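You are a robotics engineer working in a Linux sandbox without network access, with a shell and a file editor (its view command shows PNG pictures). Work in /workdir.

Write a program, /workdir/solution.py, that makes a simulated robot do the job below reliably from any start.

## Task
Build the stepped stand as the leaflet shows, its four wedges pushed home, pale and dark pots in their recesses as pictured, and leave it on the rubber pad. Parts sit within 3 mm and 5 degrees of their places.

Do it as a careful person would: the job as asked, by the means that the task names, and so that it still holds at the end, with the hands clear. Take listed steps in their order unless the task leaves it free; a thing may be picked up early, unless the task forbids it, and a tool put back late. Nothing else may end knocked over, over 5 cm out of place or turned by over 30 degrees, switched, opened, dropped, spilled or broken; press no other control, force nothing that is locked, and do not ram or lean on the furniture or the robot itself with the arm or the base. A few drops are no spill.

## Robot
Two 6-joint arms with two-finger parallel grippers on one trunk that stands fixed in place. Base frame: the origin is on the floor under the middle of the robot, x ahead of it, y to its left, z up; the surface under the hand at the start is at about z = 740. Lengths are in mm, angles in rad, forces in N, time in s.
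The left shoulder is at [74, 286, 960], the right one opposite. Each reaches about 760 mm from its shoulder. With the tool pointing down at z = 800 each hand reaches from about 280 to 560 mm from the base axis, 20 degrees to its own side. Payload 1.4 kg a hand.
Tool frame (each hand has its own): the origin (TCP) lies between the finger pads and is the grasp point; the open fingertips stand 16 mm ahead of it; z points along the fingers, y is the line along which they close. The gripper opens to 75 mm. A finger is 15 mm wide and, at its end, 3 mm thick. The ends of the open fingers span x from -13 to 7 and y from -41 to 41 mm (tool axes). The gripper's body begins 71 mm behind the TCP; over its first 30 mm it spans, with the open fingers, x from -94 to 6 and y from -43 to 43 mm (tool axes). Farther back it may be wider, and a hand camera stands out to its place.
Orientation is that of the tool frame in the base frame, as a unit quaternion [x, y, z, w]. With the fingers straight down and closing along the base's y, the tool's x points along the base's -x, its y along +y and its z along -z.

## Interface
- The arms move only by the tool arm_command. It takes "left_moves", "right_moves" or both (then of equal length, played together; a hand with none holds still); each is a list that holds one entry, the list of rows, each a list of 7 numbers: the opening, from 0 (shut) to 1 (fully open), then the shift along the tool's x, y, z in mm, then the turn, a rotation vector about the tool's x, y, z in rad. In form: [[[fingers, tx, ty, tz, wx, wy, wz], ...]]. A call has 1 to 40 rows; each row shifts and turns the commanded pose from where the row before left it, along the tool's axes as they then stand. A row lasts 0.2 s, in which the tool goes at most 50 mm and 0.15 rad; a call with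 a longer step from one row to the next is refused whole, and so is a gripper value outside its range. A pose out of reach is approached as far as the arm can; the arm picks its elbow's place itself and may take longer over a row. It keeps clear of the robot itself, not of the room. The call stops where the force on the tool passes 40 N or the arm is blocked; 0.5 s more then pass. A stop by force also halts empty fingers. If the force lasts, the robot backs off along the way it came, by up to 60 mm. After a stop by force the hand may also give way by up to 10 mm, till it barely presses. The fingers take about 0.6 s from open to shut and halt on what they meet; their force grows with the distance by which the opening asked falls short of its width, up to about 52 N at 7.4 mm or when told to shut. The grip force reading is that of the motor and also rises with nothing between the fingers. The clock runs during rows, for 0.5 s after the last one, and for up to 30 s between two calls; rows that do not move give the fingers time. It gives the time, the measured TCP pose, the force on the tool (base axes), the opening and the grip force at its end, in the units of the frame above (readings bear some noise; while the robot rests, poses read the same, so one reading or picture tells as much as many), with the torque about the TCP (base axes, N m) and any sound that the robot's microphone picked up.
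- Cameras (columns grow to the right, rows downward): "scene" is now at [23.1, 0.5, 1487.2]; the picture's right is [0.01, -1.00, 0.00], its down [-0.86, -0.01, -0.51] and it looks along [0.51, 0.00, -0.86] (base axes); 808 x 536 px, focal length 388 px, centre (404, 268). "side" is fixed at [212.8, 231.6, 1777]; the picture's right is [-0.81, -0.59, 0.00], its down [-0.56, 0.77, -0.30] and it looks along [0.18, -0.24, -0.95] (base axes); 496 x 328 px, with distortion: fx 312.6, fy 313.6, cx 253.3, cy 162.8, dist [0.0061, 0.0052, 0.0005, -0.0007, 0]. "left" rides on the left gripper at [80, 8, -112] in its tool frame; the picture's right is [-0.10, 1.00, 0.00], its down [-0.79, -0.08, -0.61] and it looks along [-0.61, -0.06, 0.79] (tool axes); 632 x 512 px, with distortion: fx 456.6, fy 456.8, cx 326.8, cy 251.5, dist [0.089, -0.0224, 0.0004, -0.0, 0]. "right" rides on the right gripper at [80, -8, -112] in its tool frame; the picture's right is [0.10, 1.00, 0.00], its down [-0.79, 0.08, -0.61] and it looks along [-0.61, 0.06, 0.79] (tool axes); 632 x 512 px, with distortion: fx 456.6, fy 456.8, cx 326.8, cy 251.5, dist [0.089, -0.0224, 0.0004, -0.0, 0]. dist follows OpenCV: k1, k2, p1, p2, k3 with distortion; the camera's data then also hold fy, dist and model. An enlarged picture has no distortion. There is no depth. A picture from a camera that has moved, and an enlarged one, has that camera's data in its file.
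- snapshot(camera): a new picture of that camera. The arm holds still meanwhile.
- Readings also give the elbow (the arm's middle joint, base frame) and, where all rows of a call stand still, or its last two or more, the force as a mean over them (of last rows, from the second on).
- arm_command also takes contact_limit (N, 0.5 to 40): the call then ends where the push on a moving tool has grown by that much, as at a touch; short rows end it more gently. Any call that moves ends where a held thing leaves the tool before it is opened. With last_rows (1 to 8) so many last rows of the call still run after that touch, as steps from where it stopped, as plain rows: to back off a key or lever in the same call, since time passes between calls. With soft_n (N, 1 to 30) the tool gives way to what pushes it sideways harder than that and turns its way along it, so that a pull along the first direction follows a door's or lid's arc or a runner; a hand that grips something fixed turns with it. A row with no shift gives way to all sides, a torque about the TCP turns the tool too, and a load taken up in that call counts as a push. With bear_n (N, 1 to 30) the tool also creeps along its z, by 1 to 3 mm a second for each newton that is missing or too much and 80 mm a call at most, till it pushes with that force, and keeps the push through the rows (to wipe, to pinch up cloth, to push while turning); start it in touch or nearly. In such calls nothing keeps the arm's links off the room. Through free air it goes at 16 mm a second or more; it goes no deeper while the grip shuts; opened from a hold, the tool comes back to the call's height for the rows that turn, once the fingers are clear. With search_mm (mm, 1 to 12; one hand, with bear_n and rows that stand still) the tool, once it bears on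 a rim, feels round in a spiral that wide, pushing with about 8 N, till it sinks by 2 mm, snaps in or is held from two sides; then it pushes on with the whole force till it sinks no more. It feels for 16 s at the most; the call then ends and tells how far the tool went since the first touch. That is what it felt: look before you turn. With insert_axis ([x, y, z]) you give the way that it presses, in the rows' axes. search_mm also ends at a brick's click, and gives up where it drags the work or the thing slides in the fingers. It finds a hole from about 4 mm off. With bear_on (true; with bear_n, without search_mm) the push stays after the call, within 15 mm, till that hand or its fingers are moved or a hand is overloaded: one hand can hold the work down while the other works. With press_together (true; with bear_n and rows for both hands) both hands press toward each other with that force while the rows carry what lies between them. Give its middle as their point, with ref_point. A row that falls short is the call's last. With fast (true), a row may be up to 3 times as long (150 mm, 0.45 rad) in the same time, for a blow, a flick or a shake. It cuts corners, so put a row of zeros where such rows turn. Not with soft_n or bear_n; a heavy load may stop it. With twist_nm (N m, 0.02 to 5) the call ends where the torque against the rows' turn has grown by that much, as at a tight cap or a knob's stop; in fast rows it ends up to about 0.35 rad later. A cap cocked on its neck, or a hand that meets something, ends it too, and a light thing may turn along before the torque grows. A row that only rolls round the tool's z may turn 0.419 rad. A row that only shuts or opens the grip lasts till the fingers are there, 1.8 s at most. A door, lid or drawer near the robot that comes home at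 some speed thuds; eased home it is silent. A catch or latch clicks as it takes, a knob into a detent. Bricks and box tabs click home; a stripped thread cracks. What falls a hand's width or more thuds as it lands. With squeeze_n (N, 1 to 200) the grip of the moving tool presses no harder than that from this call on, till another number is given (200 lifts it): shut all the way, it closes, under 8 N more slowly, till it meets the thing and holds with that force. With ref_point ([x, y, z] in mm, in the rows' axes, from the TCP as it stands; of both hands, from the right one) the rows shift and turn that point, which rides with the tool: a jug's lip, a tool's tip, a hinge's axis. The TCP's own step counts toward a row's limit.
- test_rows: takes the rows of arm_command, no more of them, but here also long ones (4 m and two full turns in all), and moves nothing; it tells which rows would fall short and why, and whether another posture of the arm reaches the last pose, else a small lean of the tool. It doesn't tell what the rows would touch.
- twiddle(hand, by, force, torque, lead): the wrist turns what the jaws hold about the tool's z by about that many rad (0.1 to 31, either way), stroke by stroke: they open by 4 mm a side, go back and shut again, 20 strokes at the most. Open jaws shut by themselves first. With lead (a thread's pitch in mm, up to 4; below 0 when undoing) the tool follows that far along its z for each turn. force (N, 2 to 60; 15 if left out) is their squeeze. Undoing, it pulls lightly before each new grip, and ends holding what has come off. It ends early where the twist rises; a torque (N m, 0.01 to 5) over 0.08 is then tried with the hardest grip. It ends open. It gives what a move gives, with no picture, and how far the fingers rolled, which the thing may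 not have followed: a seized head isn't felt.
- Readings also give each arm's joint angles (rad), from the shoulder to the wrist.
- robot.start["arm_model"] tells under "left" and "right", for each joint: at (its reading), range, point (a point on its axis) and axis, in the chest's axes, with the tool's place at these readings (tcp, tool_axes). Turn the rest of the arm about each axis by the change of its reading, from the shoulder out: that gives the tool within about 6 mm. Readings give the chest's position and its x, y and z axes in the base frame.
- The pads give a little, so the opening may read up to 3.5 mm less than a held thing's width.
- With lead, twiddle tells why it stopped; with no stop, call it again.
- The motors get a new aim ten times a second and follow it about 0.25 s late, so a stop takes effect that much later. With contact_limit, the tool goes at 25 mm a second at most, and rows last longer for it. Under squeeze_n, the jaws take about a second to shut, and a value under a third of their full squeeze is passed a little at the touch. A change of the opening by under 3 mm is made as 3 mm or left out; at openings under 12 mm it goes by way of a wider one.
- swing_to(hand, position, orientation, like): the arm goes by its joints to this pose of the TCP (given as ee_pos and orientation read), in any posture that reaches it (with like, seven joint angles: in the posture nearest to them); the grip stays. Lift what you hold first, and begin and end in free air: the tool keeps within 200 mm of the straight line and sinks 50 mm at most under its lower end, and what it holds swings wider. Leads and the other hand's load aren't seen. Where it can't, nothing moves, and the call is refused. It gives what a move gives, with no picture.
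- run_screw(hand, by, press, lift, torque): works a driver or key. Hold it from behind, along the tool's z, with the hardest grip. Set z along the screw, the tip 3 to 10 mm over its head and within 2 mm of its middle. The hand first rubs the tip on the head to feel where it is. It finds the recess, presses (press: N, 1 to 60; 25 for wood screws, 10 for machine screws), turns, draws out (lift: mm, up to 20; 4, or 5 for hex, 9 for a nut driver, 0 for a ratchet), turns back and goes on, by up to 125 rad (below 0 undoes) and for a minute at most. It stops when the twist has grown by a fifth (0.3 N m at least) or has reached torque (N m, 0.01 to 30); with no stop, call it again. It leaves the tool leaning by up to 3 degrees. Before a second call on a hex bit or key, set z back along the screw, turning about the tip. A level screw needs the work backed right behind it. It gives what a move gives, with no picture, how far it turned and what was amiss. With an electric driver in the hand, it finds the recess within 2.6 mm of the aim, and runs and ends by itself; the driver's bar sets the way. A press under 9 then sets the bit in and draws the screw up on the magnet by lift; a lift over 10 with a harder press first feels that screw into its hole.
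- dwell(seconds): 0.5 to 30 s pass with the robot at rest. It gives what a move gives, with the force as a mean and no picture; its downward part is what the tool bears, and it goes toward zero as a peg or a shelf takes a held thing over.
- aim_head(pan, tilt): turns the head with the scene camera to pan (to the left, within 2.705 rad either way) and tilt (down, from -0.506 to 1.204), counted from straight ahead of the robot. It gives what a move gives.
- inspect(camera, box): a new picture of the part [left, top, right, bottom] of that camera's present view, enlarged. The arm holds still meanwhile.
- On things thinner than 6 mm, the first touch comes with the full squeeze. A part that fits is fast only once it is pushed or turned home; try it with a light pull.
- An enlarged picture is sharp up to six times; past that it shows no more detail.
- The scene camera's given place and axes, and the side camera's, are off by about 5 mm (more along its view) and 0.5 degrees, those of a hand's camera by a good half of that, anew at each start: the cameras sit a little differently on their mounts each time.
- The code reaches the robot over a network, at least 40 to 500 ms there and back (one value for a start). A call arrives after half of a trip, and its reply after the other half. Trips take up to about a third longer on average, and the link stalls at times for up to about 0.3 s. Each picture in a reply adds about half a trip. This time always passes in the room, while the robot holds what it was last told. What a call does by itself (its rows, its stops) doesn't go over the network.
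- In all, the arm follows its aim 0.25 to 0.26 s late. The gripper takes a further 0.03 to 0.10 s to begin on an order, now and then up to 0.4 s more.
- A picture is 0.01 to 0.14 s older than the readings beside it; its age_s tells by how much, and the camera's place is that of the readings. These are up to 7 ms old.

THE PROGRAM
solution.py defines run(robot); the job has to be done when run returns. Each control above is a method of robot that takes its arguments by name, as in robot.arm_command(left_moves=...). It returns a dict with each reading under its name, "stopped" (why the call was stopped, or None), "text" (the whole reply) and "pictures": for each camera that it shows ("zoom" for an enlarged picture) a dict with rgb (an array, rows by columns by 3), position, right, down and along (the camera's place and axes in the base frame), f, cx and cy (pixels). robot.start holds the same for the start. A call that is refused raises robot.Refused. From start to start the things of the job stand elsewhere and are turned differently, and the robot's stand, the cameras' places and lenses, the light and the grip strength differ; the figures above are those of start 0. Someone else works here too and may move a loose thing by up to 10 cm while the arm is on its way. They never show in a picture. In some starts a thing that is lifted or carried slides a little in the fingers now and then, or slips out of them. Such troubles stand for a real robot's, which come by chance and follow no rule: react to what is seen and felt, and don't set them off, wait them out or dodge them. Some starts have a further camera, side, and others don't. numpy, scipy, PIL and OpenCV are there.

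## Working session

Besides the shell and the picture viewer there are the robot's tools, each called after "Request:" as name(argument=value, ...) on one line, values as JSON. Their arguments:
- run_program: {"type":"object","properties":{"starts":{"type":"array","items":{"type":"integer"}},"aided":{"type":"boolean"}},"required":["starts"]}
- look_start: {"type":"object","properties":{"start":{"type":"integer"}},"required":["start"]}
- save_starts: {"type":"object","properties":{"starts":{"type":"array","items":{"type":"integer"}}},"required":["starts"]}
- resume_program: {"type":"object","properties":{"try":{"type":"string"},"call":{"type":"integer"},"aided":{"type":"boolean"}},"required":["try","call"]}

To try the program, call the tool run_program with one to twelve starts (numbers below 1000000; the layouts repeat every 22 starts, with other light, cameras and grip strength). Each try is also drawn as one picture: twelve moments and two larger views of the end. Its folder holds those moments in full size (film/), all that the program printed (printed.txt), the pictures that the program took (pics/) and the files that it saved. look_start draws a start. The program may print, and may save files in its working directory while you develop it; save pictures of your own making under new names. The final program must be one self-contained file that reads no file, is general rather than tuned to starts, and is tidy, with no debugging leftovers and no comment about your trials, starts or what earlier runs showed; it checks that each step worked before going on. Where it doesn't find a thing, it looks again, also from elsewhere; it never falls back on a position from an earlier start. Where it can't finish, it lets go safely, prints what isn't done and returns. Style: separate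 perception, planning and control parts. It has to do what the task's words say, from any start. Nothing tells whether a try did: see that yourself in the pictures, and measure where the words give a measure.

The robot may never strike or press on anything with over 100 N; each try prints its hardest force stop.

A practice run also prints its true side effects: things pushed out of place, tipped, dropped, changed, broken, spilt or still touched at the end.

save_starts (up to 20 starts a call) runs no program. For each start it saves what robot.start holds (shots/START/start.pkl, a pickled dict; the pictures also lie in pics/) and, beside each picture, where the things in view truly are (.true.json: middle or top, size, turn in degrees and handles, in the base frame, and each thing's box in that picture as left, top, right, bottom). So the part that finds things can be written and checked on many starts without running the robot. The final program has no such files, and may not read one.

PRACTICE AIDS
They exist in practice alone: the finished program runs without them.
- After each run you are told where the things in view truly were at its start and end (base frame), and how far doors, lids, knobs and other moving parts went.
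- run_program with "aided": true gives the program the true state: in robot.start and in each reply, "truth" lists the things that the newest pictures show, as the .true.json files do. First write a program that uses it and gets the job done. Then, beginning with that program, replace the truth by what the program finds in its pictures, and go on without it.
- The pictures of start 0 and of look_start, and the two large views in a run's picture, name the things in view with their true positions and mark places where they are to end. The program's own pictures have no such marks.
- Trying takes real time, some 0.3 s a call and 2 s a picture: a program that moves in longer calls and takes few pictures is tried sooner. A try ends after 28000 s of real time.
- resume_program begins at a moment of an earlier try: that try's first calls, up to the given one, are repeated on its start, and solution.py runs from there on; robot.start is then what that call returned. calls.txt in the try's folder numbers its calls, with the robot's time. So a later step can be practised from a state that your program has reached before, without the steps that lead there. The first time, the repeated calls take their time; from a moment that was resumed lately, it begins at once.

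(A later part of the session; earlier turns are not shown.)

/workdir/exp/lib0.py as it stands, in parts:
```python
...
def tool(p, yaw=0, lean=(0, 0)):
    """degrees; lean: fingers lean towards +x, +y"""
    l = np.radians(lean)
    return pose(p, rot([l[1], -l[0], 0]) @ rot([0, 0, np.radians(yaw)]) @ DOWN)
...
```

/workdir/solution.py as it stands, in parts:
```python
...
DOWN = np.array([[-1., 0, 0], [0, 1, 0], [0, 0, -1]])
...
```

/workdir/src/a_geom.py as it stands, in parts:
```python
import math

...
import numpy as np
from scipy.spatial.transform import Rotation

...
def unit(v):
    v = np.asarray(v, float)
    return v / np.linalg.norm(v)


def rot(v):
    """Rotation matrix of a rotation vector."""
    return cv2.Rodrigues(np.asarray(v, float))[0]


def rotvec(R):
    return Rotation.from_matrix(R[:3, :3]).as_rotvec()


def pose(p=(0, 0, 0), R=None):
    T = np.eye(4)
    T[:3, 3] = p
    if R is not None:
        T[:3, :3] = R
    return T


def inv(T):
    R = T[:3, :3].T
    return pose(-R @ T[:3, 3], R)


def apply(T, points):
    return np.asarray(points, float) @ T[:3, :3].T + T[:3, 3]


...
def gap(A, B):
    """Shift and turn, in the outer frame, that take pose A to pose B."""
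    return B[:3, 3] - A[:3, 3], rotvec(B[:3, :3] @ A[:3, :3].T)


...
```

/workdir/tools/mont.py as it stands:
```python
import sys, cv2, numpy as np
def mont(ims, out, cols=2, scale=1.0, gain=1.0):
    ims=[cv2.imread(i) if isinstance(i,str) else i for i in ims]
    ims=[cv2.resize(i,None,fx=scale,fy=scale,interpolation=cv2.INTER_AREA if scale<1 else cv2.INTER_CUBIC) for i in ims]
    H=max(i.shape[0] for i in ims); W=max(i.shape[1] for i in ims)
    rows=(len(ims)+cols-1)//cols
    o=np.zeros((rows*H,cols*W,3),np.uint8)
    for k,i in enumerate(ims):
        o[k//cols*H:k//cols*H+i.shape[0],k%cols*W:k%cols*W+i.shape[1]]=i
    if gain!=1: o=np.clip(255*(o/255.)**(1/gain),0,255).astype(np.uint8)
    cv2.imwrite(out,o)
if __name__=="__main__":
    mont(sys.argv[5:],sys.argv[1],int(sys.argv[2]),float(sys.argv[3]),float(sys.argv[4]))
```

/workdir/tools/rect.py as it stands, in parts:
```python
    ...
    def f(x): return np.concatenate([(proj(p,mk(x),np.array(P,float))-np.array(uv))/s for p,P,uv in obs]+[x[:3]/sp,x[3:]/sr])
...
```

View /workdir/pics/a.png

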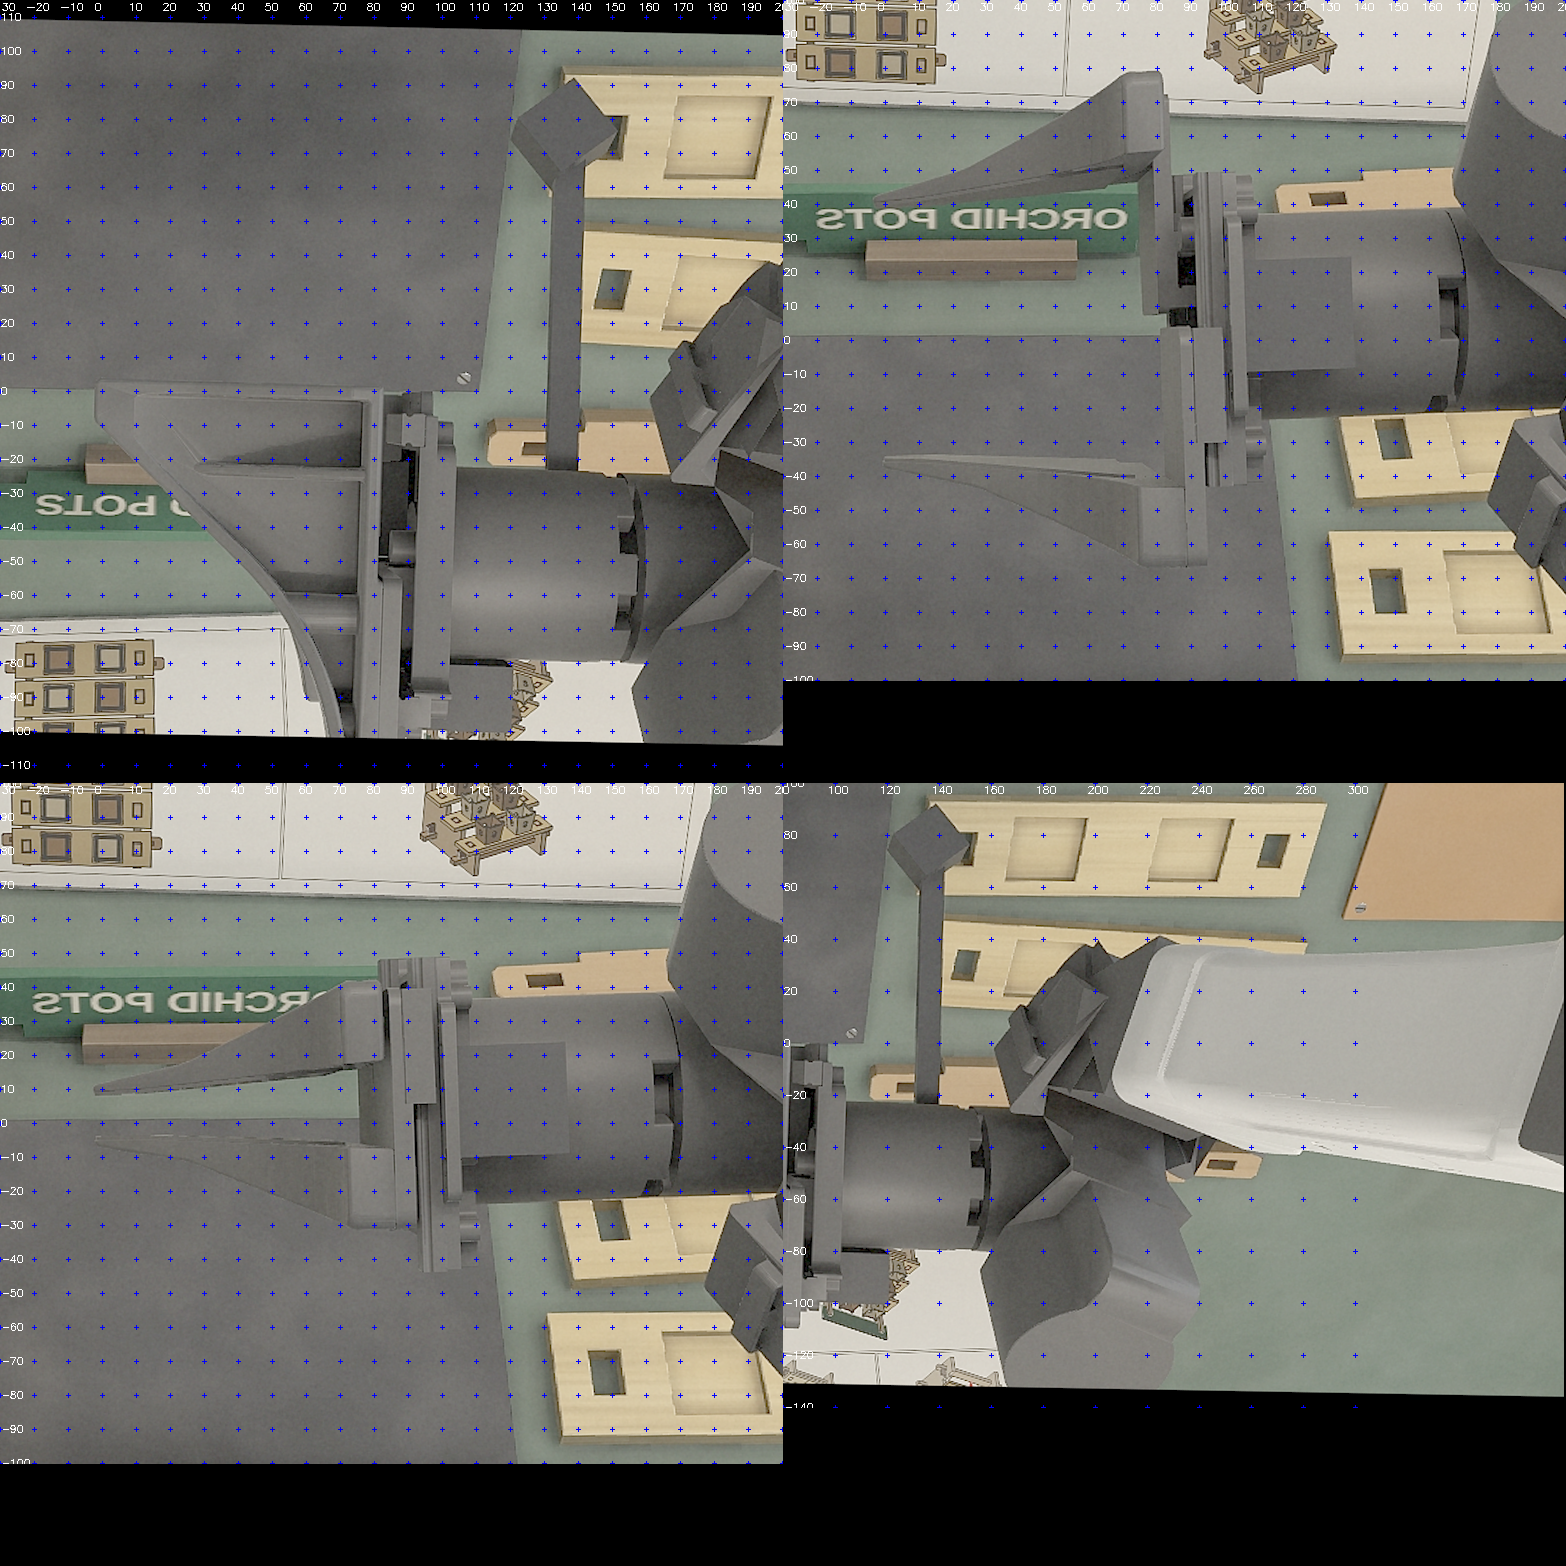

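View /workdir/pics/b.png

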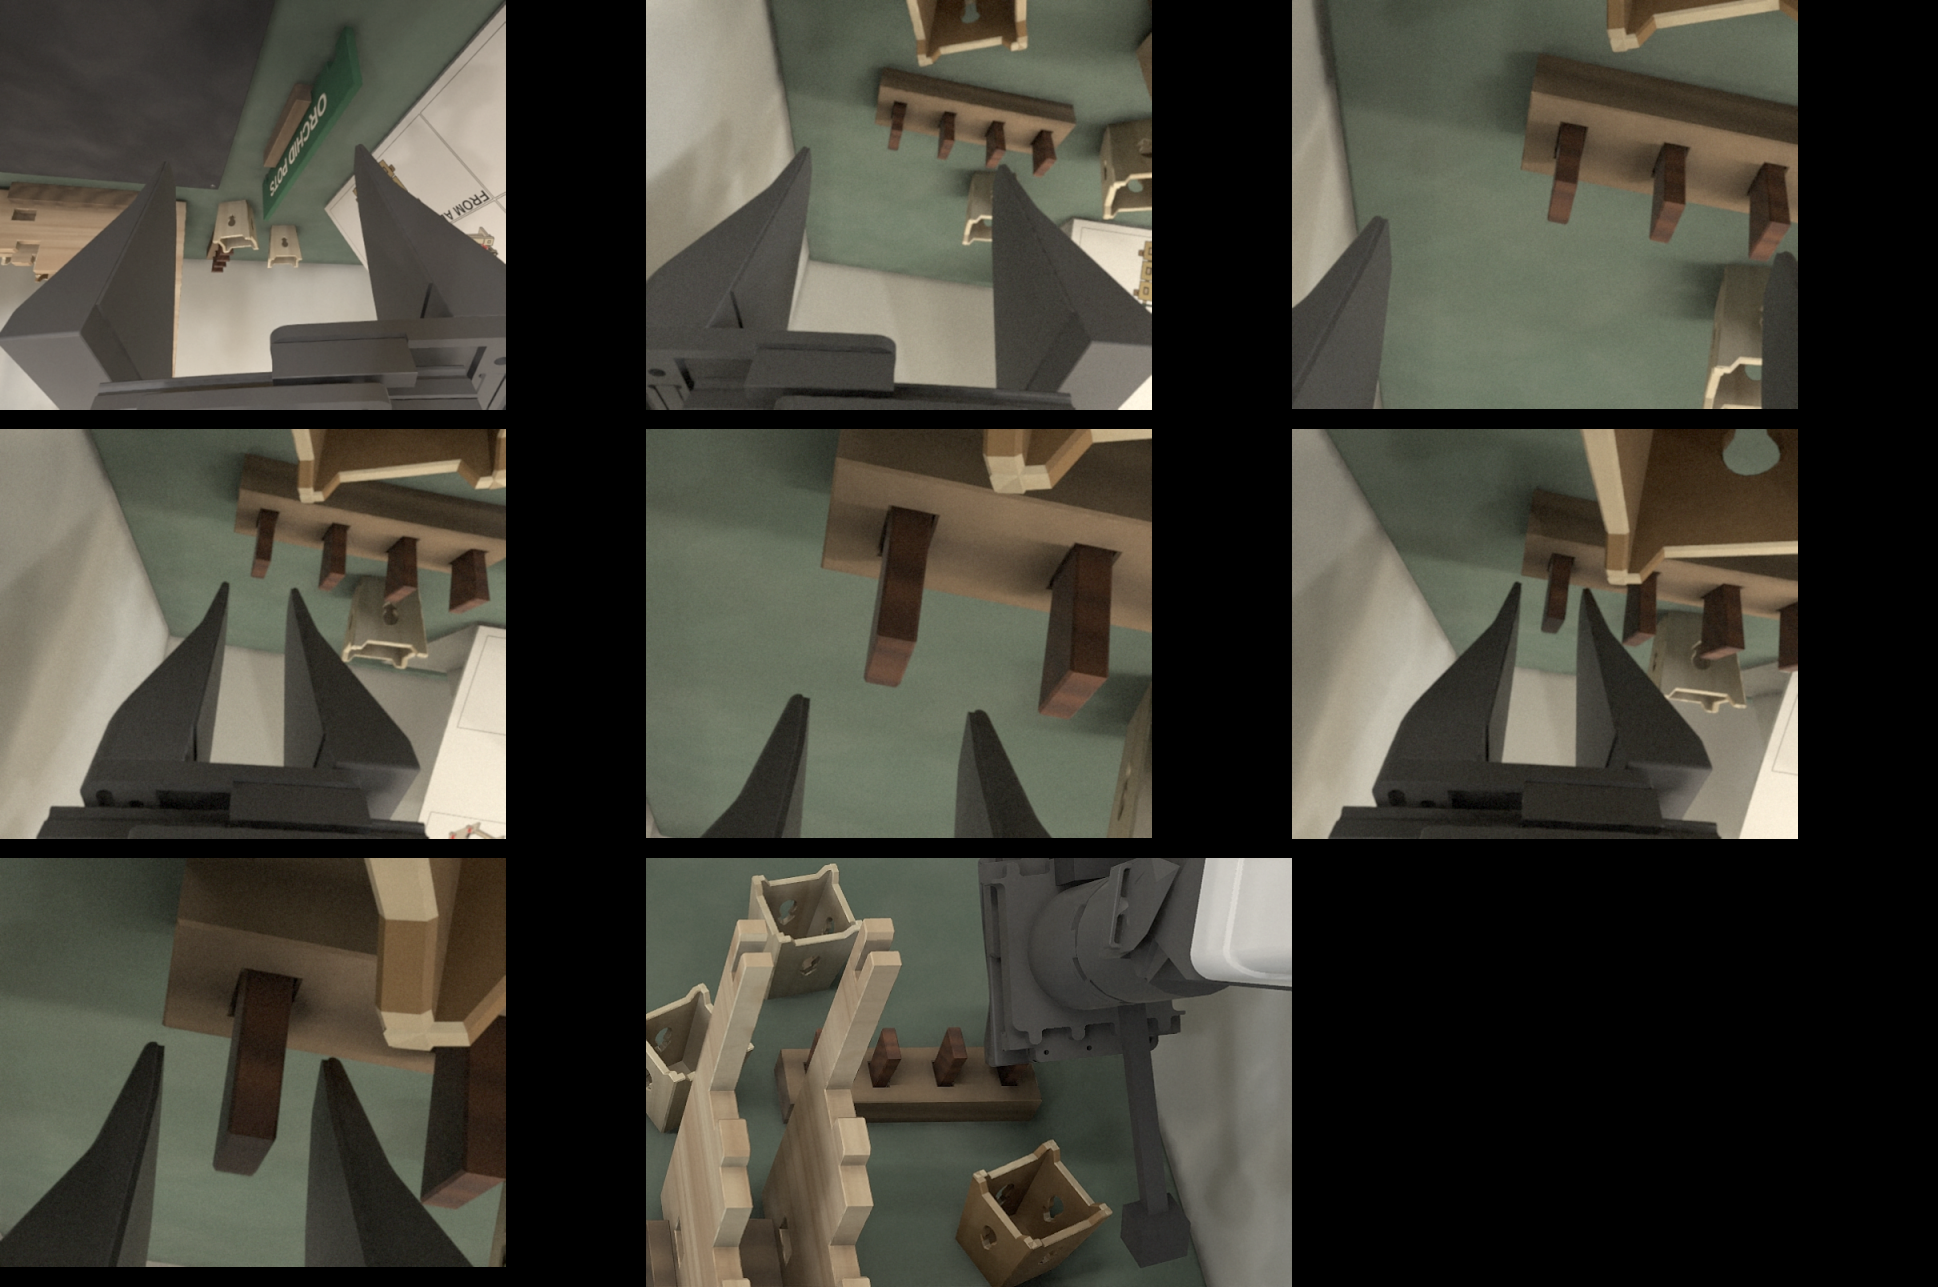

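```bash
cd /workdir
cat > src/c_shapes.py <<'EOF'


# ---------------------------------------------------------------- the kit and the robot as solids

FACES = np.array([(0, 3, 2, 1), (4, 5, 6, 7), (0, 1, 5, 4), (1, 2, 6, 5), (2, 3, 7, 6), (3, 0, 4, 7)])
RIDGES = [(i, (i + 1) % 4) for i in range(4)] + [(4 + i, 4 + (i + 1) % 4) for i in range(4)] \
    + [(i, i + 4) for i in range(4)]
WOOD, GREY, GREEN = 1, 0, -1


def prism(quad, axis, low, high):
    """A four-cornered outline drawn out along an axis."""
    return np.array([np.insert(np.asarray(c, float), axis, level) for level in (low, high) for c in quad])


def block(x, y, z):
    return prism([(x[0], y[0]), (x[1], y[0]), (x[1], y[1]), (x[0], y[1])], 2, *z)


def loft(*levels):
    """Solids between rectangles (x range, y range, z) stacked along z."""
    rings = [block(x, y, (z, z))[:4] for x, y, z in levels]
    return [np.vstack(pair) for pair in zip(rings, rings[1:])]


def mirrored(solids, axis):
    flip = np.where(np.arange(3) == axis, -1.0, 1.0)
    return list(solids) + [s * flip for s in solids]


def planes_of(solids):
    quads = solids[:, FACES]
    normals = np.cross(quads[:, :, 2] - quads[:, :, 0], quads[:, :, 3] - quads[:, :, 1])
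    normals /= np.linalg.norm(normals, axis=-1, keepdims=True)
    middles = quads.mean(2)
    normals *= np.sign(((middles - solids.mean(1)[:, None]) * normals).sum(-1))[..., None]
    return normals, (normals * middles).sum(-1)


class Shape:
    """A union of convex six-sided solids."""

    def __init__(self, solids, tint=WOOD, spacing=4.0, hull=None):
        self.solids = np.array(solids, float)
        self.normals, self.offsets = planes_of(self.solids)
        self.tint, self.spacing = tint, spacing
        corners = self.solids.reshape(-1, 3)
        self.low, self.high = corners.min(0), corners.max(0)
        self.middle = (self.low + self.high) / 2
        self.corners = block(*zip(self.low, self.high))
        self.hull = hull or self

    def distance(self, points):
        """A lower bound of the distance from the shape; below 0 inside."""
        heights = points @ self.normals.reshape(-1, 3).T - self.offsets.ravel()
        return heights.reshape(len(points), -1, 6).max(2).min(1)

    def pierce(self, origin, rays):
        """How far along each ray it first meets the shape, and the normal there."""
        slope = (rays @ self.normals.reshape(-1, 3).T).reshape(len(rays), -1, 6)
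        slope = np.where(np.abs(slope) < 1e-9, 1e-9, slope)
        t = (self.offsets - self.normals @ origin) / slope
        entries = np.where(slope < 0, t, -np.inf)
        entry, leave = entries.max(2), np.where(slope > 0, t, np.inf).min(2)
        entry = np.where((entry <= leave) & (entry > 0), entry, np.inf)
        rows, solid = np.arange(len(rays)), entry.argmin(1)
        return entry[rows, solid], self.normals[solid, entries[rows, solid].argmax(1)]

    def _ridge_points(self, spacing, ends):
        points, tangents = [], []
        for solid in self.solids:
            for i, j in RIDGES:
                run = solid[j] - solid[i]
                n = max(1, round(np.linalg.norm(run) / spacing))
                s = np.linspace(0, 1, n + 1) if ends else (np.arange(n) + 0.5) / n
                points.append(solid[i] + s[:, None] * run)
                tangents.append(np.tile(unit(run), (len(s), 1)))
        return np.vstack(points), np.vstack(tangents)

    @functools.cached_property
    def edges(self):
        """Points on the creases of the surface, with the creases' directions."""
        points, tangents = self._ridge_points(self.spacing, ends=False)
        u = np.cross(tangents, (0.37, 0.59, 0.72))
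        u /= np.linalg.norm(u, axis=1, keepdims=True)
        v = np.cross(tangents, u)
        inside = np.mean([self.distance(points + 0.1 * (math.cos(a) * u + math.sin(a) * v)) < 1e-6
                          for a in np.linspace(0, 2 * math.pi, 24, endpoint=False)], axis=0)
        crease = np.flatnonzero((np.abs(inside - 0.5) > 0.1) & (inside < 0.9))
        _, first = np.unique(np.round(points[crease], 1), axis=0, return_index=True)
        return points[crease[first]], tangents[crease[first]]

    @functools.cached_property
    def outline(self):
        """Points along all ridges, for clearance tests."""
        points, _ = self._ridge_points(9.0, ends=True)
        _, first = np.unique(np.round(points / 3), axis=0, return_index=True)
        return points[first]


TABLE_Z, PAD_Z = 740.0, 744.0
BOARD_Y = 86.0
STEP_X, STEP_Z = (-74.5, -12.5, 49.5), (58.0, 90.0, 122.0)
MORTISE_X, MORTISE_Z = (-64.5, 59.5), 28.0
POST_X, SLOT_Z = 93.0, 185.0
TENON_END = 124.0
RECESS_Y, RECESS_Z = 40.0, 6.0
NOTCH_DEPTH = 10.0


def board_shape():
    def slab(x, z):
        return block(x, (-6, 6), z)

    a, b = MORTISE_X
    low, high = MORTISE_Z - 6.8, MORTISE_Z + 6.8
    solids = [slab((-105.5, 105.5), (0, low)), slab((-105.5, 105.5), (high, STEP_Z[0]))]
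    solids += [slab(x, (low, high)) for x in ((-105.5, a - 10.8), (a + 10.8, b - 10.8), (b + 10.8, 105.5))]
    solids += [slab((STEP_X[i] - 31, 105.5), STEP_Z[i - 1:i + 1]) for i in (1, 2)]
    for x, z in zip(STEP_X, STEP_Z):
        solids += loft(*(((x - half, x + half), (-6, 6), z + up) for half, up in ((10, 0), (10, 8), (8, 10))))
    solids += [slab((80.5, 105.5), (STEP_Z[2], SLOT_Z))]
    solids += [slab(x, (SLOT_Z, 205)) for x in ((80.5, POST_X - 3.8), (POST_X + 3.8, 105.5))]
    return Shape(solids)


def stretcher_shape():
    z = (-6, 6)
    end = [block((-10, 10), (80, 91), z), block((-10, 10), (108.3, 121), z),
           prism([(-10, 121), (10, 121), (7, TENON_END), (-7, TENON_END)], 2, *z)]
    end += mirrored([block((4.2, 10), (91, 108.3), z)], 0)
    return Shape([block((-16, 16), (-80, 80), z)] + mirrored(end, 1), spacing=3.0)


def shelf_shape():
    x, z = (-29, 29), (0, 10)
    half = [block(x, (60, BOARD_Y - 6.8), z), block(x, (BOARD_Y + 6.8, 108), z), block((-20, 20), (20, 60), (0, RECESS_Z))]
    half += mirrored([block((20, 29), (20, 60), z), block((10.8, 29), (BOARD_Y - 6.8, BOARD_Y + 6.8), z)], 0)
    return Shape([block(x, (-20, 20), z)] + mirrored(half, 1))


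def sign_shape():
    x, z = (-3, 3), (0, NOTCH_DEPTH)
    return Shape([block(x, (-108, 108), (NOTCH_DEPTH, 46)), block(x, (6.8 - BOARD_Y, BOARD_Y - 6.8), z)]
                 + mirrored([block(x, (BOARD_Y + 6.8, 108), z)], 1), GREEN)


def pot_shape():
    def half(z):
        return 19.2 + 4.8 * z / 55

    def panel(low, high):
        """A piece of one wall between two levels (y range, z)."""
        return loft(*(((half(z) - 3, half(z)), y, z) for y, z in (low, high)))

    rim = 49.0
    wall = panel(((-half(0), half(0)), 0), ((-half(rim), half(rim)), rim))
    wall += mirrored(panel(((half(rim) - 8, half(rim)), rim), ((half(55) - 4, half(55)), 55)), 1)
    solids = [s @ rot(Z * k * math.pi / 2).T for k in range(4) for s in wall]
    solids.append(block((-18, 18), (-18, 18), (0, 3)))
    return Shape(solids, spacing=3.0, hull=Shape(loft(*(((-half(z), half(z)),) * 2 + (z,) for z in (0, 55)))))


BOARD, STRETCHER, SHELF, SIGN, POT = board_shape(), stretcher_shape(), shelf_shape(), sign_shape(), pot_shape()
WEDGE = Shape(loft(((-7, 7), (-3.5, 3.5), 0), ((-10, 10), (-3.5, 3.5), 40)), spacing=1.5)
PAD = Shape([block((-125, 125), (-135, 135), (-4, 0))], GREY, spacing=5.0)
TABLE = Shape([block((-170, 520), (-450, 1200), (-40, -4))], GREEN)
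RACK = Shape([block((-82, 82), (-42, 42), (0, 5))] + [block((-82, 82), y, (5, 20)) for y in ((-42, -32.8), (-19.2, 19.2), (32.8, 42))])
WEDGE_HOLDER = Shape([block((-18, 18), (-68, 68), (0, 19))])
SIGN_HOLDER = Shape(mirrored([block((3.8, 13), (-50, 50), (0, 14))], 0))

FINGER = Shape(loft(((-5, 5), (0, 3), 16), ((-20, 5), (0, 6), 0), ((-60, 5), (1, 22), -42), ((-97, 5), (2, 30), -59),
                    ((-97, 5), (2, 30), -70)), GREY, spacing=1.5)
PALM = Shape([block((-97, 6), (-45, 45), (-92, -60)), block((-74, -14), (-30, 30), (-200, -92)),
              block((-14, 70), (-14, 14), (-128, -118))], GREY)
EOF
cat > src/d_vision.py <<'EOF'


# ---------------------------------------------------------------- perception: fitting solids to pictures

def spread(shift, turn):
    """Covariance of a pose from standard deviations in mm and degrees along its own axes."""
    return np.diag(np.concatenate([np.broadcast_to(shift, 3), np.radians(np.broadcast_to(turn, 3))]).astype(float) ** 2)


class Body:
    """A rigid thing. Its pose is held relative to what carries it, with a covariance along its own axes."""

    def __init__(self, name, shape, local, parent=None, doubt=None):
        self.name, self.shape, self.local, self.parent = name, shape, local, parent
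        self.doubt = spread(0.1, 0.02) if doubt is None else doubt

    @property
    def T(self):
        return self.local if self.parent is None else self.parent.T @ self.local

    @T.setter
    def T(self, T):
        self.local = T if self.parent is None else inv(self.parent.T) @ T

    def attach(self, parent):
        T, self.parent = self.T, parent
        self.T = T

    def chain(self):
        return [self] + (self.parent.chain() if self.parent else [])

    def at(self, point):
        return apply(self.T, point)


class View:
    """One picture with its lens; the camera is a body."""

    def __init__(self, picture, camera):
        self.camera = camera
        self.rgb = np.asarray(picture["rgb"])
        self.size = np.array(self.rgb.shape[1::-1])
        self.focal = np.array([picture["f"], picture.get("fy", picture["f"])], float)
        self.centre = np.array([picture["cx"], picture["cy"]], float) - 0.5
        self.dist = np.array(picture.get("dist", np.zeros(5)), float)
        self.tones = np.log(cv2.GaussianBlur(self.rgb.astype(np.float32), (0, 0), 0.9) + 12)

    def project(self, points):
        """Pixels of points in the room, and their depths."""
        q = apply(inv(self.camera.T), points)
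        depth = np.maximum(q[..., 2], 1e-3)
        x, y = np.clip(q[..., 0] / depth, -2, 2), np.clip(q[..., 1] / depth, -2, 2)
        k1, k2, p1, p2, k3 = self.dist
        r2 = np.minimum(x * x + y * y, 1.5)
        gain = 1 + r2 * (k1 + r2 * (k2 + r2 * k3))
        bent = np.stack([x * gain + 2 * p1 * x * y + p2 * (r2 + 2 * x * x),
                         y * gain + 2 * p2 * x * y + p1 * (r2 + 2 * y * y)], -1)
        return bent * self.focal + self.centre, q[..., 2]

    def shows(self, points, margin=4):
        pixels, depth = self.project(points)
        return (depth > 20) & (pixels > margin).all(-1) & (pixels < self.size - 1 - margin).all(-1)

    def sample(self, image, pixels):
        pixels = pixels.astype(np.float32)
        return cv2.remap(image, pixels[..., 0], pixels[..., 1], cv2.INTER_LINEAR, borderMode=cv2.BORDER_REPLICATE)


def first_hits(origin, targets, bodies):
    """For rays through the targets: the distance to the first body met, its index and the normal there."""
    rays = targets - origin
    rays /= np.linalg.norm(rays, axis=1, keepdims=True)
    nearest, which, normals = np.full(len(rays), np.inf), np.full(len(rays), -1), np.zeros_like(rays)
    for index, body in enumerate(bodies):
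        T, shape = body.T, body.shape
        start, local = apply(inv(T), origin), rays @ T[:3, :3]
        with np.errstate(divide="ignore", invalid="ignore"):
            a, b = (shape.low - start) / local, (shape.high - start) / local
        entry, leave = np.minimum(a, b).max(1), np.maximum(a, b).min(1)
        near = np.flatnonzero((entry <= leave) & (leave > 0) & (entry < nearest))
        if len(near):
            t, n = shape.pierce(start, local[near])
            closer = t < nearest[near]
            near = near[closer]
            nearest[near], which[near], normals[near] = t[closer], index, n[closer] @ T[:3, :3].T
    return nearest, which, normals


class Trace:
    """The creases of one body that one view should show, and the edges that the picture has across them."""

    def __init__(self, view, body, room, screens):
        self.view, self.body = view, body
        local, tangents = body.shape.edges
        T, eye = body.T, view.camera.T[:3, 3]
        points, tangents = apply(T, local), tangents @ T[:3, :3].T
        keep = np.flatnonzero(view.shows(points, margin=6))
        if len(keep):
            reach = np.linalg.norm(points[keep] - eye, axis=1)
            keep = keep[first_hits(eye, points[keep], room + screens)[0] > reach - 0.5]
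        points, tangents = points[keep], tangents[keep]
        sight = points - eye
        reach = np.linalg.norm(sight, axis=1, keepdims=True)
        across = np.cross(sight / reach, tangents)
        lie = np.linalg.norm(across, axis=1, keepdims=True)
        pixel = across / np.maximum(lie, 1e-6) * reach / view.focal[0]
        good = lie[:, 0] > 0.15
        self.warmer = self.brighter = np.zeros(0)
        if len(keep):
            sides = [first_hits(eye, points + k * pixel, room) for k in (-2.8, -0.3, 0.3, 2.8)]
            for (_, b0, n0), (_, b1, n1) in (sides[:2], sides[2:]):
                good &= (b0 == b1) & (np.linalg.norm(n0 - n1, axis=1) < 0.3)
            (d0, b0, n0), (d1, b1, n1) = sides[1:3]
            tints = np.array([b.shape.tint for b in room] + [np.nan])
            self.warmer = np.nan_to_num(np.sign(tints[b1] - tints[b0]))
            rise = n1[:, 2] - n0[:, 2]
            self.brighter = np.where((tints[b0] == tints[b1]) & (np.abs(rise) > 0.5), np.sign(rise), 0)
            good &= (tints[b0] != tints[b1]) | (np.linalg.norm(n0 - n1, axis=1) > 0.4)
        self.local, self.warmer, self.brighter = local[keep][good], self.warmer[good], self.brighter[good]
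        points, tangents, pixel = points[good], tangents[good], pixel[good]
        self.start = view.project(points)[0]
        along = view.project(points + 0.1 * tangents)[0] - self.start
        self.along = along / np.linalg.norm(along, axis=1, keepdims=True)
        self.normal = self.along[:, ::-1] * (1, -1)
        self.normal *= np.sign(((view.project(points + pixel)[0] - self.start) * self.normal).sum(1))[:, None]

    def __len__(self):
        return len(self.local)

    def linearise(self, free):
        """Each point's present offset along its normal, and how that changes with the free bodies' poses."""
        points = self.body.at(self.local)
        pixels = self.view.project(points)[0]
        pull = np.stack([((self.view.project(points + 0.05 * e)[0] - pixels) * self.normal).sum(1)
                         for e in np.eye(3)], 1) / 0.05
        J = np.zeros((len(points), 6 * len(free)))
        for i, body in enumerate(free):
            sign = (body in self.body.chain()) - (body in self.view.camera.chain())
            if sign:
                T = body.T
                J[:, 6 * i:6 * i + 6] = sign * np.hstack([pull @ T[:3, :3], np.cross(points - T[:3, 3], pull) @ T[:3, :3]])
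        return ((pixels - self.start) * self.normal).sum(1), J

    def scan(self, radius):
        """Edge strength (0 to 1) along each normal, kept at its peaks only, and the peaks' exact places."""
        steps = np.arange(-radius - 2, radius + 3)
        line = self.start[:, None] + steps[None, :, None] * self.normal[:, None]
        tones = np.mean([self.view.sample(self.view.tones, line + k * self.along[:, None]) for k in (-2, 0, 2)], 0)
        slope = (tones[:, 2:] - tones[:, :-2]) / 2
        light, warmth = slope.mean(2), slope[..., 0] - 0.7 * slope[..., 1] - 0.3 * slope[..., 2]
        size = np.sqrt(light ** 2 + 4 * warmth ** 2)
        before, here, after = size[:, :-2], size[:, 1:-1], size[:, 2:]
        peak = (here >= before) & (here > after)
        place = steps[2:-2] + np.where(peak, 0.5 * (before - after) / np.minimum(before - 2 * here + after, -1e-9), 0)
        wrong = (warmth[:, 1:-1] * self.warmer[:, None] < -0.002) | (light[:, 1:-1] * self.brighter[:, None] < 0)
        strength = here ** 2 / (here ** 2 + 0.03 ** 2)
        return np.where(peak, strength * np.where(wrong, 0.25, 1.0), 0), place


class Fit:
    """Moves the free bodies, within their doubts, until the creases of the seen ones lie on the pictures' edges."""

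    def __init__(self, views, seen, free, room, screens=()):
        self.views, self.seen, self.free = views, seen, free
        self.room, self.screens = list(room), list(screens)
        self.origins = [b.local.copy() for b in free]
        self.prior = block_diag(*(b.doubt for b in free))
        self.state = np.zeros(6 * len(free))
        self.posterior = self.prior
        self.traces = []

    def _set(self, state):
        self.state = state
        for body, origin, d in zip(self.free, self.origins, state.reshape(-1, 6)):
            body.local = origin @ pose(d[:3], rot(d[3:]))

    def _gather(self, radius=None):
        traces = (Trace(v, b, self.room, self.screens) for v in self.views for b in self.seen)
        self.traces = [t for t in traces if len(t) >= 4]
        if not self.traces:
            return False
        self.J = np.vstack([t.linearise(self.free)[1] for t in self.traces])
        self.unsure = np.sqrt(((self.J @ self.prior) * self.J).sum(1))
        self.radius = radius or int(np.clip(3 * np.percentile(self.unsure, 90) + 4, 6, 90))
        self.strength, self.place = (np.vstack(a) for a in zip(*(t.scan(self.radius) for t in self.traces)))
        self.share = np.concatenate([np.full(len(t), min(1.0, math.sqrt(40 / len(t)))) for t in self.traces])
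        return True

    def _match(self, offset, width):
        """The best edge near each point: how far off it is and how much it counts."""
        miss = self.place - offset[:, None]
        vote = self.strength * np.exp(-0.5 * (miss / width) ** 2)
        rows, best = np.arange(len(miss)), vote.argmax(1)
        return miss[rows, best], vote[rows, best]

    def _descend(self, step, widths):
        stiffness = np.linalg.inv(self.prior)
        for width in widths:
            miss, vote = self._match(self.J @ step, width)
            weighted = self.J.T * (vote * self.share / max(0.8, 0.7 * width) ** 2)
            posterior = np.linalg.inv(weighted @ self.J + stiffness)
            step = step + posterior @ (weighted @ miss - stiffness @ (self.state + step))
        total = self.state + step
        score = self._match(self.J @ step, 1.2)[1] @ self.share - 0.5 * total @ stiffness @ total
        return score, step, posterior

    def _guesses(self, count):
        """The most promising of many random poses drawn from the prior."""
        rng = np.random.default_rng(0)
        rows = rng.permutation(len(self.J))[:400]
        J, root = self.J[rows], np.linalg.cholesky(self.prior)
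        scale = max(1.5, 0.22 * np.median(self.unsure))
        draws = rng.standard_normal((count, len(root))) * rng.uniform(0.5, 1.4, (count, 1))
        for shrink in (1.0, 0.5):
            width = max(1.5, scale * shrink)
            span = np.arange(-self.radius, self.radius + 1)
            soft = np.max([np.roll(self.strength[rows], k, 1) * math.exp(-0.5 * (k / width) ** 2)
                           for k in range(-int(2 * width), int(2 * width) + 1)], 0)
            soft -= soft.mean(1, keepdims=True)
            columns = np.rint(draws @ (J @ root).T).astype(int) + self.radius
            gain = soft[np.arange(len(rows)), np.clip(columns, 0, len(span) - 1)] * ((columns >= 0) & (columns < len(span)))
            order = np.argsort(0.5 * (draws ** 2).sum(1) - gain @ self.share[rows])
            best = draws[order[:12]]
            draws = np.vstack([best, np.repeat(best, count // 24, 0)
                               + 0.22 * rng.standard_normal((count // 24 * 12, len(root)))])
        return best[:8] @ root.T, width

    def solve(self):
        if not self._gather():
            return self
        starts, width = [np.zeros_like(self.state)], 2.0
        if np.percentile(self.unsure, 80) > 2:
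            guesses, width = self._guesses(3000)
            starts += list(guesses)
        widths = list(np.geomspace(1.5 * width, 1.2, 7))
        self._set(self.state + max((self._descend(s, widths) for s in starts), key=lambda r: r[0])[1])
        for widths in ((2.0, 1.6, 1.3, 1.0, 1.0), (1.2, 1.0, 0.9, 0.9)):
            if self._gather(radius=6):
                _, step, self.posterior = self._descend(np.zeros_like(self.state), widths)
                self._set(self.state + step)
                self.votes = self._match(self.J @ step, 1.2)[1]
        return self

    def support(self, body=None, view=None):
        """How many crease points were in sight, and their mean edge strength."""
        owned = [np.full(len(t), body in (None, t.body) and view in (None, t.view)) for t in self.traces]
        votes = self.votes[np.concatenate(owned)] if owned else []
        return len(votes), float(np.mean(votes)) if len(votes) else 0.0

    def keep(self):
        for i, body in enumerate(self.free):
            body.doubt = self.posterior[6 * i:6 * i + 6, 6 * i:6 * i + 6] + spread(0.03, 0.01)

    def undo(self):
        self._set(np.zeros_like(self.state))
EOF
sed -i 's/^import math$/import functools\nimport math/; s/^from scipy.spatial.transform import Rotation/from scipy.linalg import block_diag\nfrom scipy.spatial.transform import Rotation/' src/a_geom.py
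cat > tools/dev.py <<'EOF'
import glob, pickle, time, json, sys
for _f in sorted(glob.glob('/workdir/src/*.py')): exec(compile(open(_f).read(), _f, 'exec'))
from mont import mont
np.set_printoptions(precision=2, suppress=True, linewidth=200)
def camT(p):
    R=np.array([p['right'],p['down'],p['along']]).T
    u,_,vt=np.linalg.svd(R); return pose(p['position'],u@vt)
def load(run):
    d=glob.glob('/workdir/runs/%03d_*'%run)[0] if isinstance(run,int) else run
    L=pickle.load(open(d+'/log.pkl','rb'))
    for i,l in enumerate(L): l['pic']['rgb']=cv2.imread(d+'/s%03d.png'%i)[...,::-1].copy()
    return L
def draw(fit, view, scale=1.0, gain=1.3):
    im=np.clip(255*(view.rgb[...,::-1]/255.)**(1/gain),0,255).astype(np.uint8)
    im=cv2.resize(im,None,fx=scale,fy=scale,interpolation=cv2.INTER_CUBIC); k=0
    for t in fit.traces:
        v=fit.votes[k:k+len(t)]; k+=len(t)
        if t.view is not view: continue
        for p,s in zip(view.project(t.body.at(t.local))[0],v):
            c=(0,255,0) if s>0.5 else (0,255,255) if s>0.2 else (0,0,255)
            cv2.circle(im,tuple(np.rint(((p+.5)*scale-.5)*16).astype(int)),16,c,-1,cv2.LINE_AA,4)
    return im
def show(b):
    T=b.T; return '%s %s %s'%(b.name,np.round(T[:3,3],2),np.round(np.degrees(rotvec(T)),2))
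EOF
cat > tools/t1.py <<'EOF'
from dev import *
L=load(4)
cam=Body('scene',None,camT(L[0]['pic']),doubt=spread((5,5,8),0.5))
V=[View(l['pic'],cam) for l in L[1:7]]
P=pose((415,0,744))
pad=Body('pad',PAD,P); table=Body('table',TABLE,P)
flat=spread((1,1,0.01),(0.01,0.01,0.5))
def at(n,s,p,yaw=0,d=flat): return Body(n,s,pose(p,rot(Z*np.radians(yaw))),doubt=d)
parts=[at('shelf',SHELF,(315,262,740)),at('shelf',SHELF,(403,262,740)),at('shelf',SHELF,(485,274,740),-4),at('str',STRETCHER,(567,265,746)),at('str',STRETCHER,(621,272,746),-3),
 at('board',BOARD,(399,-179,745),d=spread((1,1,.01),(1,.01,.3))),at('board',BOARD,(399,-231,745),d=spread((1,1,.01),(1,.01,.3))),
 at('pot',POT,(307,-285,740),-104),at('pot',POT,(319,-389,740),-15),at('pot',POT,(389,-309,740),-79),at('pot',POT,(571,-187,740),27)]
parts+=[at('wedge',WEDGE,(570,y,745),d=spread((1,.5,.01),(1,1,1))) for y in (-259,-293,-327,-361)]
fix=[at('rack',RACK,(399,-205,740)),at('wh',WEDGE_HOLDER,(570,-310,740))]
room=[pad,table]+parts+fix
t=time.time(); f=Fit(V,[pad]+parts[:7],[cam],room).solve(); print(time.time()-t, f.support(), f.state); 
t=time.time(); f=Fit(V,[pad]+parts+fix,[cam]+parts+fix,room).solve(); print(time.time()-t, f.support(), f.state[:6]); 
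for b in [pad]+parts+fix: print(show(b),np.round(f.support(b),2))
mont([draw(f,v) for v in (V[0],V[1],V[4],V[5])],'/workdir/pics/a.png')
EOF
cd tools; python3 t1.py
```

```text
0.94049072265625 (3008, 0.7410632624315566) [ 7.16  3.44 -1.49 -0.    0.   -0.  ]
1.504387378692627 (4331, 0.7522030440347333) [-0.19  0.39 -0.3   0.    0.   -0.  ]
pad [415.   0. 744.] [0. 0. 0.] [363.     0.91]
shelf [314.68 262.1  740.  ] [ 0. -0. -0.] [355.     0.84]
shelf [402.79 262.16 740.  ] [ 0.   -0.    0.01] [370.     0.85]
shelf [484.39 273.98 740.  ] [ 0.   -0.   -3.59] [475.     0.84]
str [567.2  265.29 746.  ] [ 0.   -0.   -0.02] [362.     0.82]
str [621.52 272.92 746.  ] [ 0.  -0.  -3.4] [359.     0.81]
board [ 399.41 -179.06  745.  ] [-0.05 -0.   -0.07] [348.     0.74]
board [ 399.42 -231.21  745.  ] [-0.09 -0.   -0.11] [374.     0.77]
pot [ 307.06 -285.47  740.  ] [  -0.     -0.   -104.88] [208.     0.49]
pot [ 318.44 -389.26  740.  ] [ -0.     0.   -15.41] [203.     0.45]
pot [ 389.47 -308.58  740.  ] [  0.    -0.   -79.08] [204.     0.49]
pot [ 571.81 -188.13  740.  ] [-0.    0.   26.69] [190.     0.64]
wedge [ 570.08 -259.51  745.  ] [ 0.21  0.41 -0.23] [18.    0.93]
wedge [ 569.88 -293.21  745.  ] [-0.29  0.31 -2.38] [77.    0.83]
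wedge [ 569.77 -327.34  745.  ] [-0.48  0.42 -2.18] [78.    0.79]
wedge [ 569.59 -361.39  745.  ] [-0.57  0.66 -2.29] [79.    0.74]
rack [ 402.02 -204.92  740.  ] [-0.   -0.    0.09] [166.     0.58]
wh [ 569.95 -312.08  740.  ] [-0.   -0.    0.08] [102.     0.69]
```

View /workdir/pics/a.png

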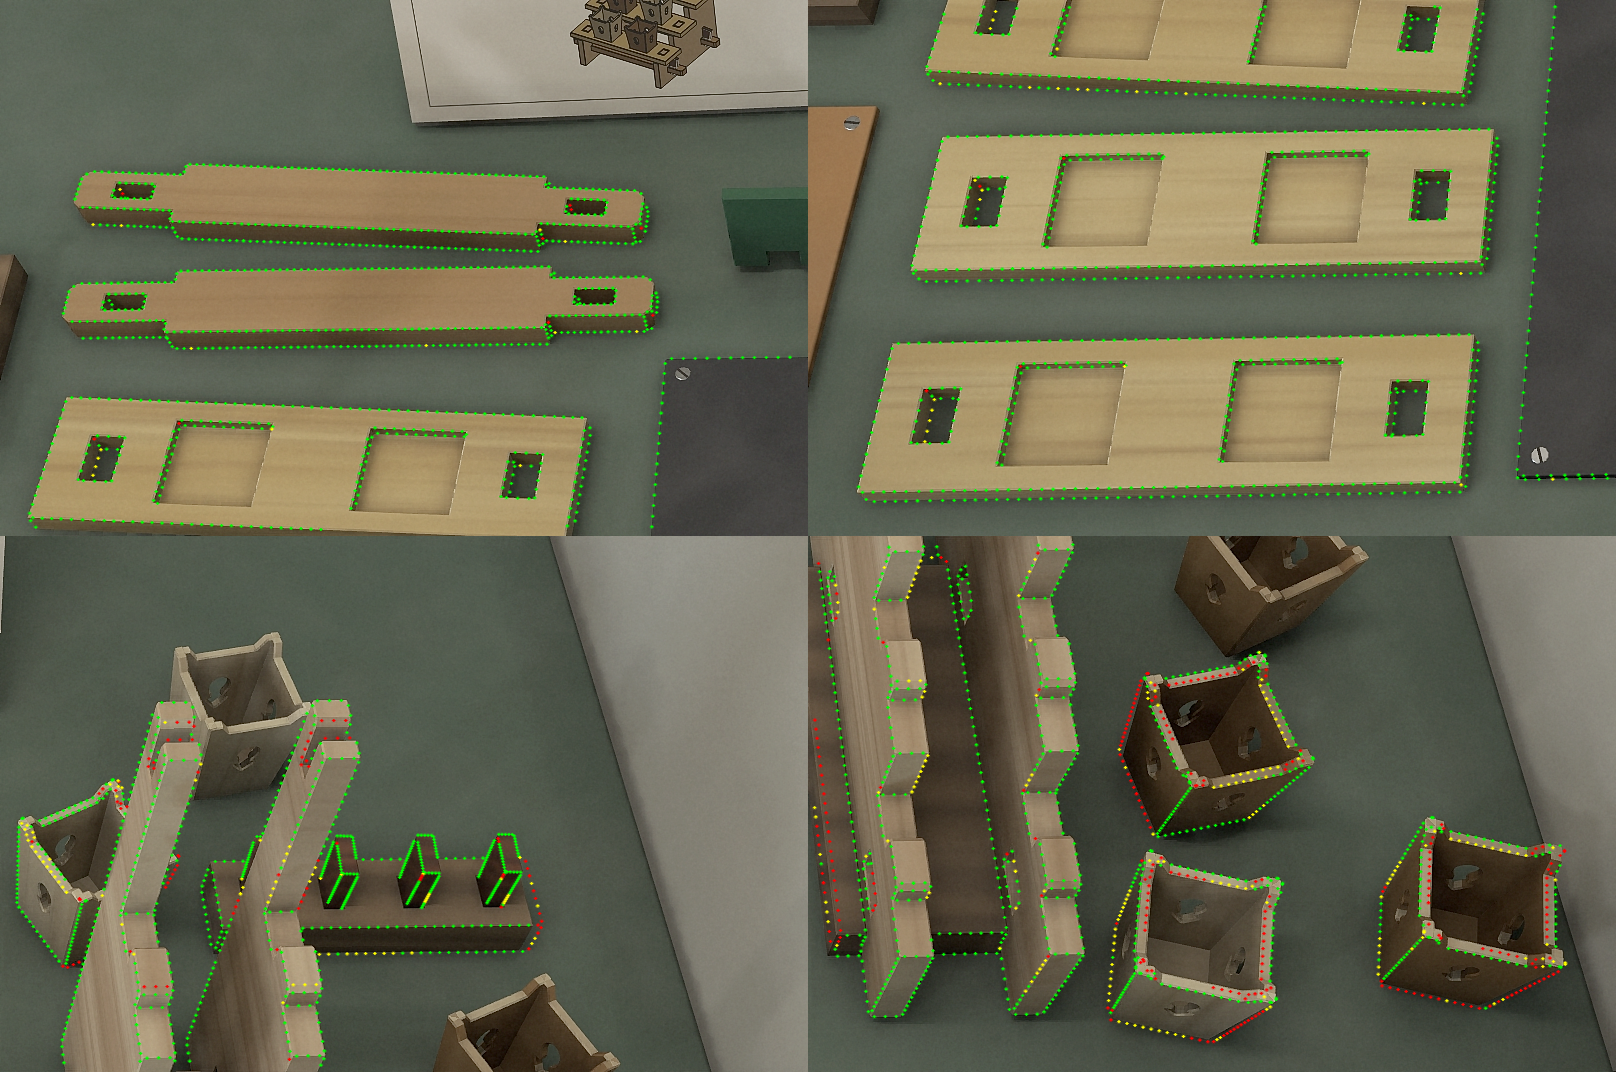

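```bash
cd /workdir/tools; cat > scene7.py <<'EOF'
from dev import *
P=pose((415,0,744))
pad=Body('pad',PAD,P); table=Body('table',TABLE,P)
flat=spread((1,1,0.01),(0.01,0.01,0.5))
def at(n,s,p,yaw=0,d=flat): return Body(n,s,pose(p,rot(Z*np.radians(yaw))),doubt=d)
shelves=[at('shelf',SHELF,(314.7,262.1,740)),at('shelf',SHELF,(402.8,262.1,740)),at('shelf',SHELF,(484.4,274,740),-3.6)]
strs=[at('str',STRETCHER,(567.2,265.2,746)),at('str',STRETCHER,(621.4,272.7,746),-3.4)]
boards=[at('board',BOARD,(399.4,-179,745),d=spread((1,1,.01),(1,.01,.3))),at('board',BOARD,(399.4,-231.1,745),d=spread((1,1,.01),(1,.01,.3)))]
pots=[at('pot',POT,(307,-285.4,740),-104.5),at('pot',POT,(318.6,-389.2,740),-15),at('pot',POT,(389.3,-308.7,740),-79),at('pot',POT,(571.4,-187.4,740),27)]
wedges=[at('wedge',WEDGE,(570,y,745),d=spread((1,.5,.01),(1,1,1))) for y in (-259,-293,-327,-361)]
fix=[at('rack',RACK,(399,-205,740)),at('wh',WEDGE_HOLDER,(570,-310,740))]
room=[pad,table]+shelves+strs+boards+pots+wedges+fix
def read_pose(r, h): return pose(r[h + "_ee_pos"], Rotation.from_quat(r[h + "_orientation"]).as_matrix())
def hand(l,h):
    T=read_pose(l['r'],h); tool=Body('tool',PALM,T,doubt=spread(8,2.5))
    cam=Body('cam',None,inv(T)@camT(l['pic']),tool,spread(2.5,0.25)); o=l['r'][h+'_opening']/2
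    F2=Shape(FINGER.solids*(1,-1,1),GREY,1.5)
    fs=[Body('f',FINGER,pose((0,o,0)),tool),Body('f',F2,pose((0,-o,0)),tool)]
    return tool,cam,fs
EOF
cat > t2.py <<'EOF'
from scene7 import *
L=load(4); o=[]
for i in (7,8,9,11,12,14,15,18,20):
    l=L[i]; h=l['cam']; tool,cam,fs=hand(l,h); v=View(l['pic'],cam); R=room+fs+[tool]
    t=time.time(); f=Fit([v],[pad]+shelves+strs+boards+wedges,[tool],R).solve()
    d,w=gap(read_pose(l['r'],h),tool.T)
    print(i,h,'%.2fs'%(time.time()-t),np.round(f.support(),2),d,np.degrees(w),np.sqrt(np.diag(f.posterior))[:3])
    f.seen=f.seen+fs; f._gather(6); f.votes=f._match(np.zeros(len(f.J)),1.2)[1]
    o.append(draw(f,v))
mont(o,'/workdir/pics/a.png',3,0.9)
EOF
python3 t2.py
```

```text
7 left 0.33s [753.     0.86] [-0.49  2.68  2.33] [-1.51  1.66 -1.27] [0.09 0.2  0.1 ]
8 left 0.19s [667.     0.85] [-2.22  2.6  -0.22] [-0.82  2.25 -1.82] [0.12 0.31 0.16]
9 left 0.14s [367.     0.84] [-3.51  5.52  2.46] [-0.09  3.69 -1.92] [0.11 0.27 0.63]
11 left 0.16s [273.     0.77] [-0.32  6.05 -1.13] [ 0.28  1.58 -1.62] [0.55 0.48 0.23]
12 left 0.15s [142.     0.84] [ 0.67  9.79 -2.35] [ 0.45  0.9  -1.35] [0.54 0.6  0.26]
14 left 0.18s [255.     0.78] [ 1.58  9.97 -3.01] [ 1.13  0.97 -1.49] [0.34 0.26 0.27]
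15 right 0.18s [349.     0.55] [-1.55 11.62  7.52] [-2.98 -0.56  2.67] [0.24 0.39 0.54]
18 right 0.22s [469.     0.72] [-2.06  0.02  0.3 ] [-1.12 -2.37  5.43] [0.23 0.26 0.26]
20 right 0.22s [513.     0.63] [-2.08 -0.71  0.79] [-1.1  -2.37  5.4 ] [0.23 0.25 0.22]
```

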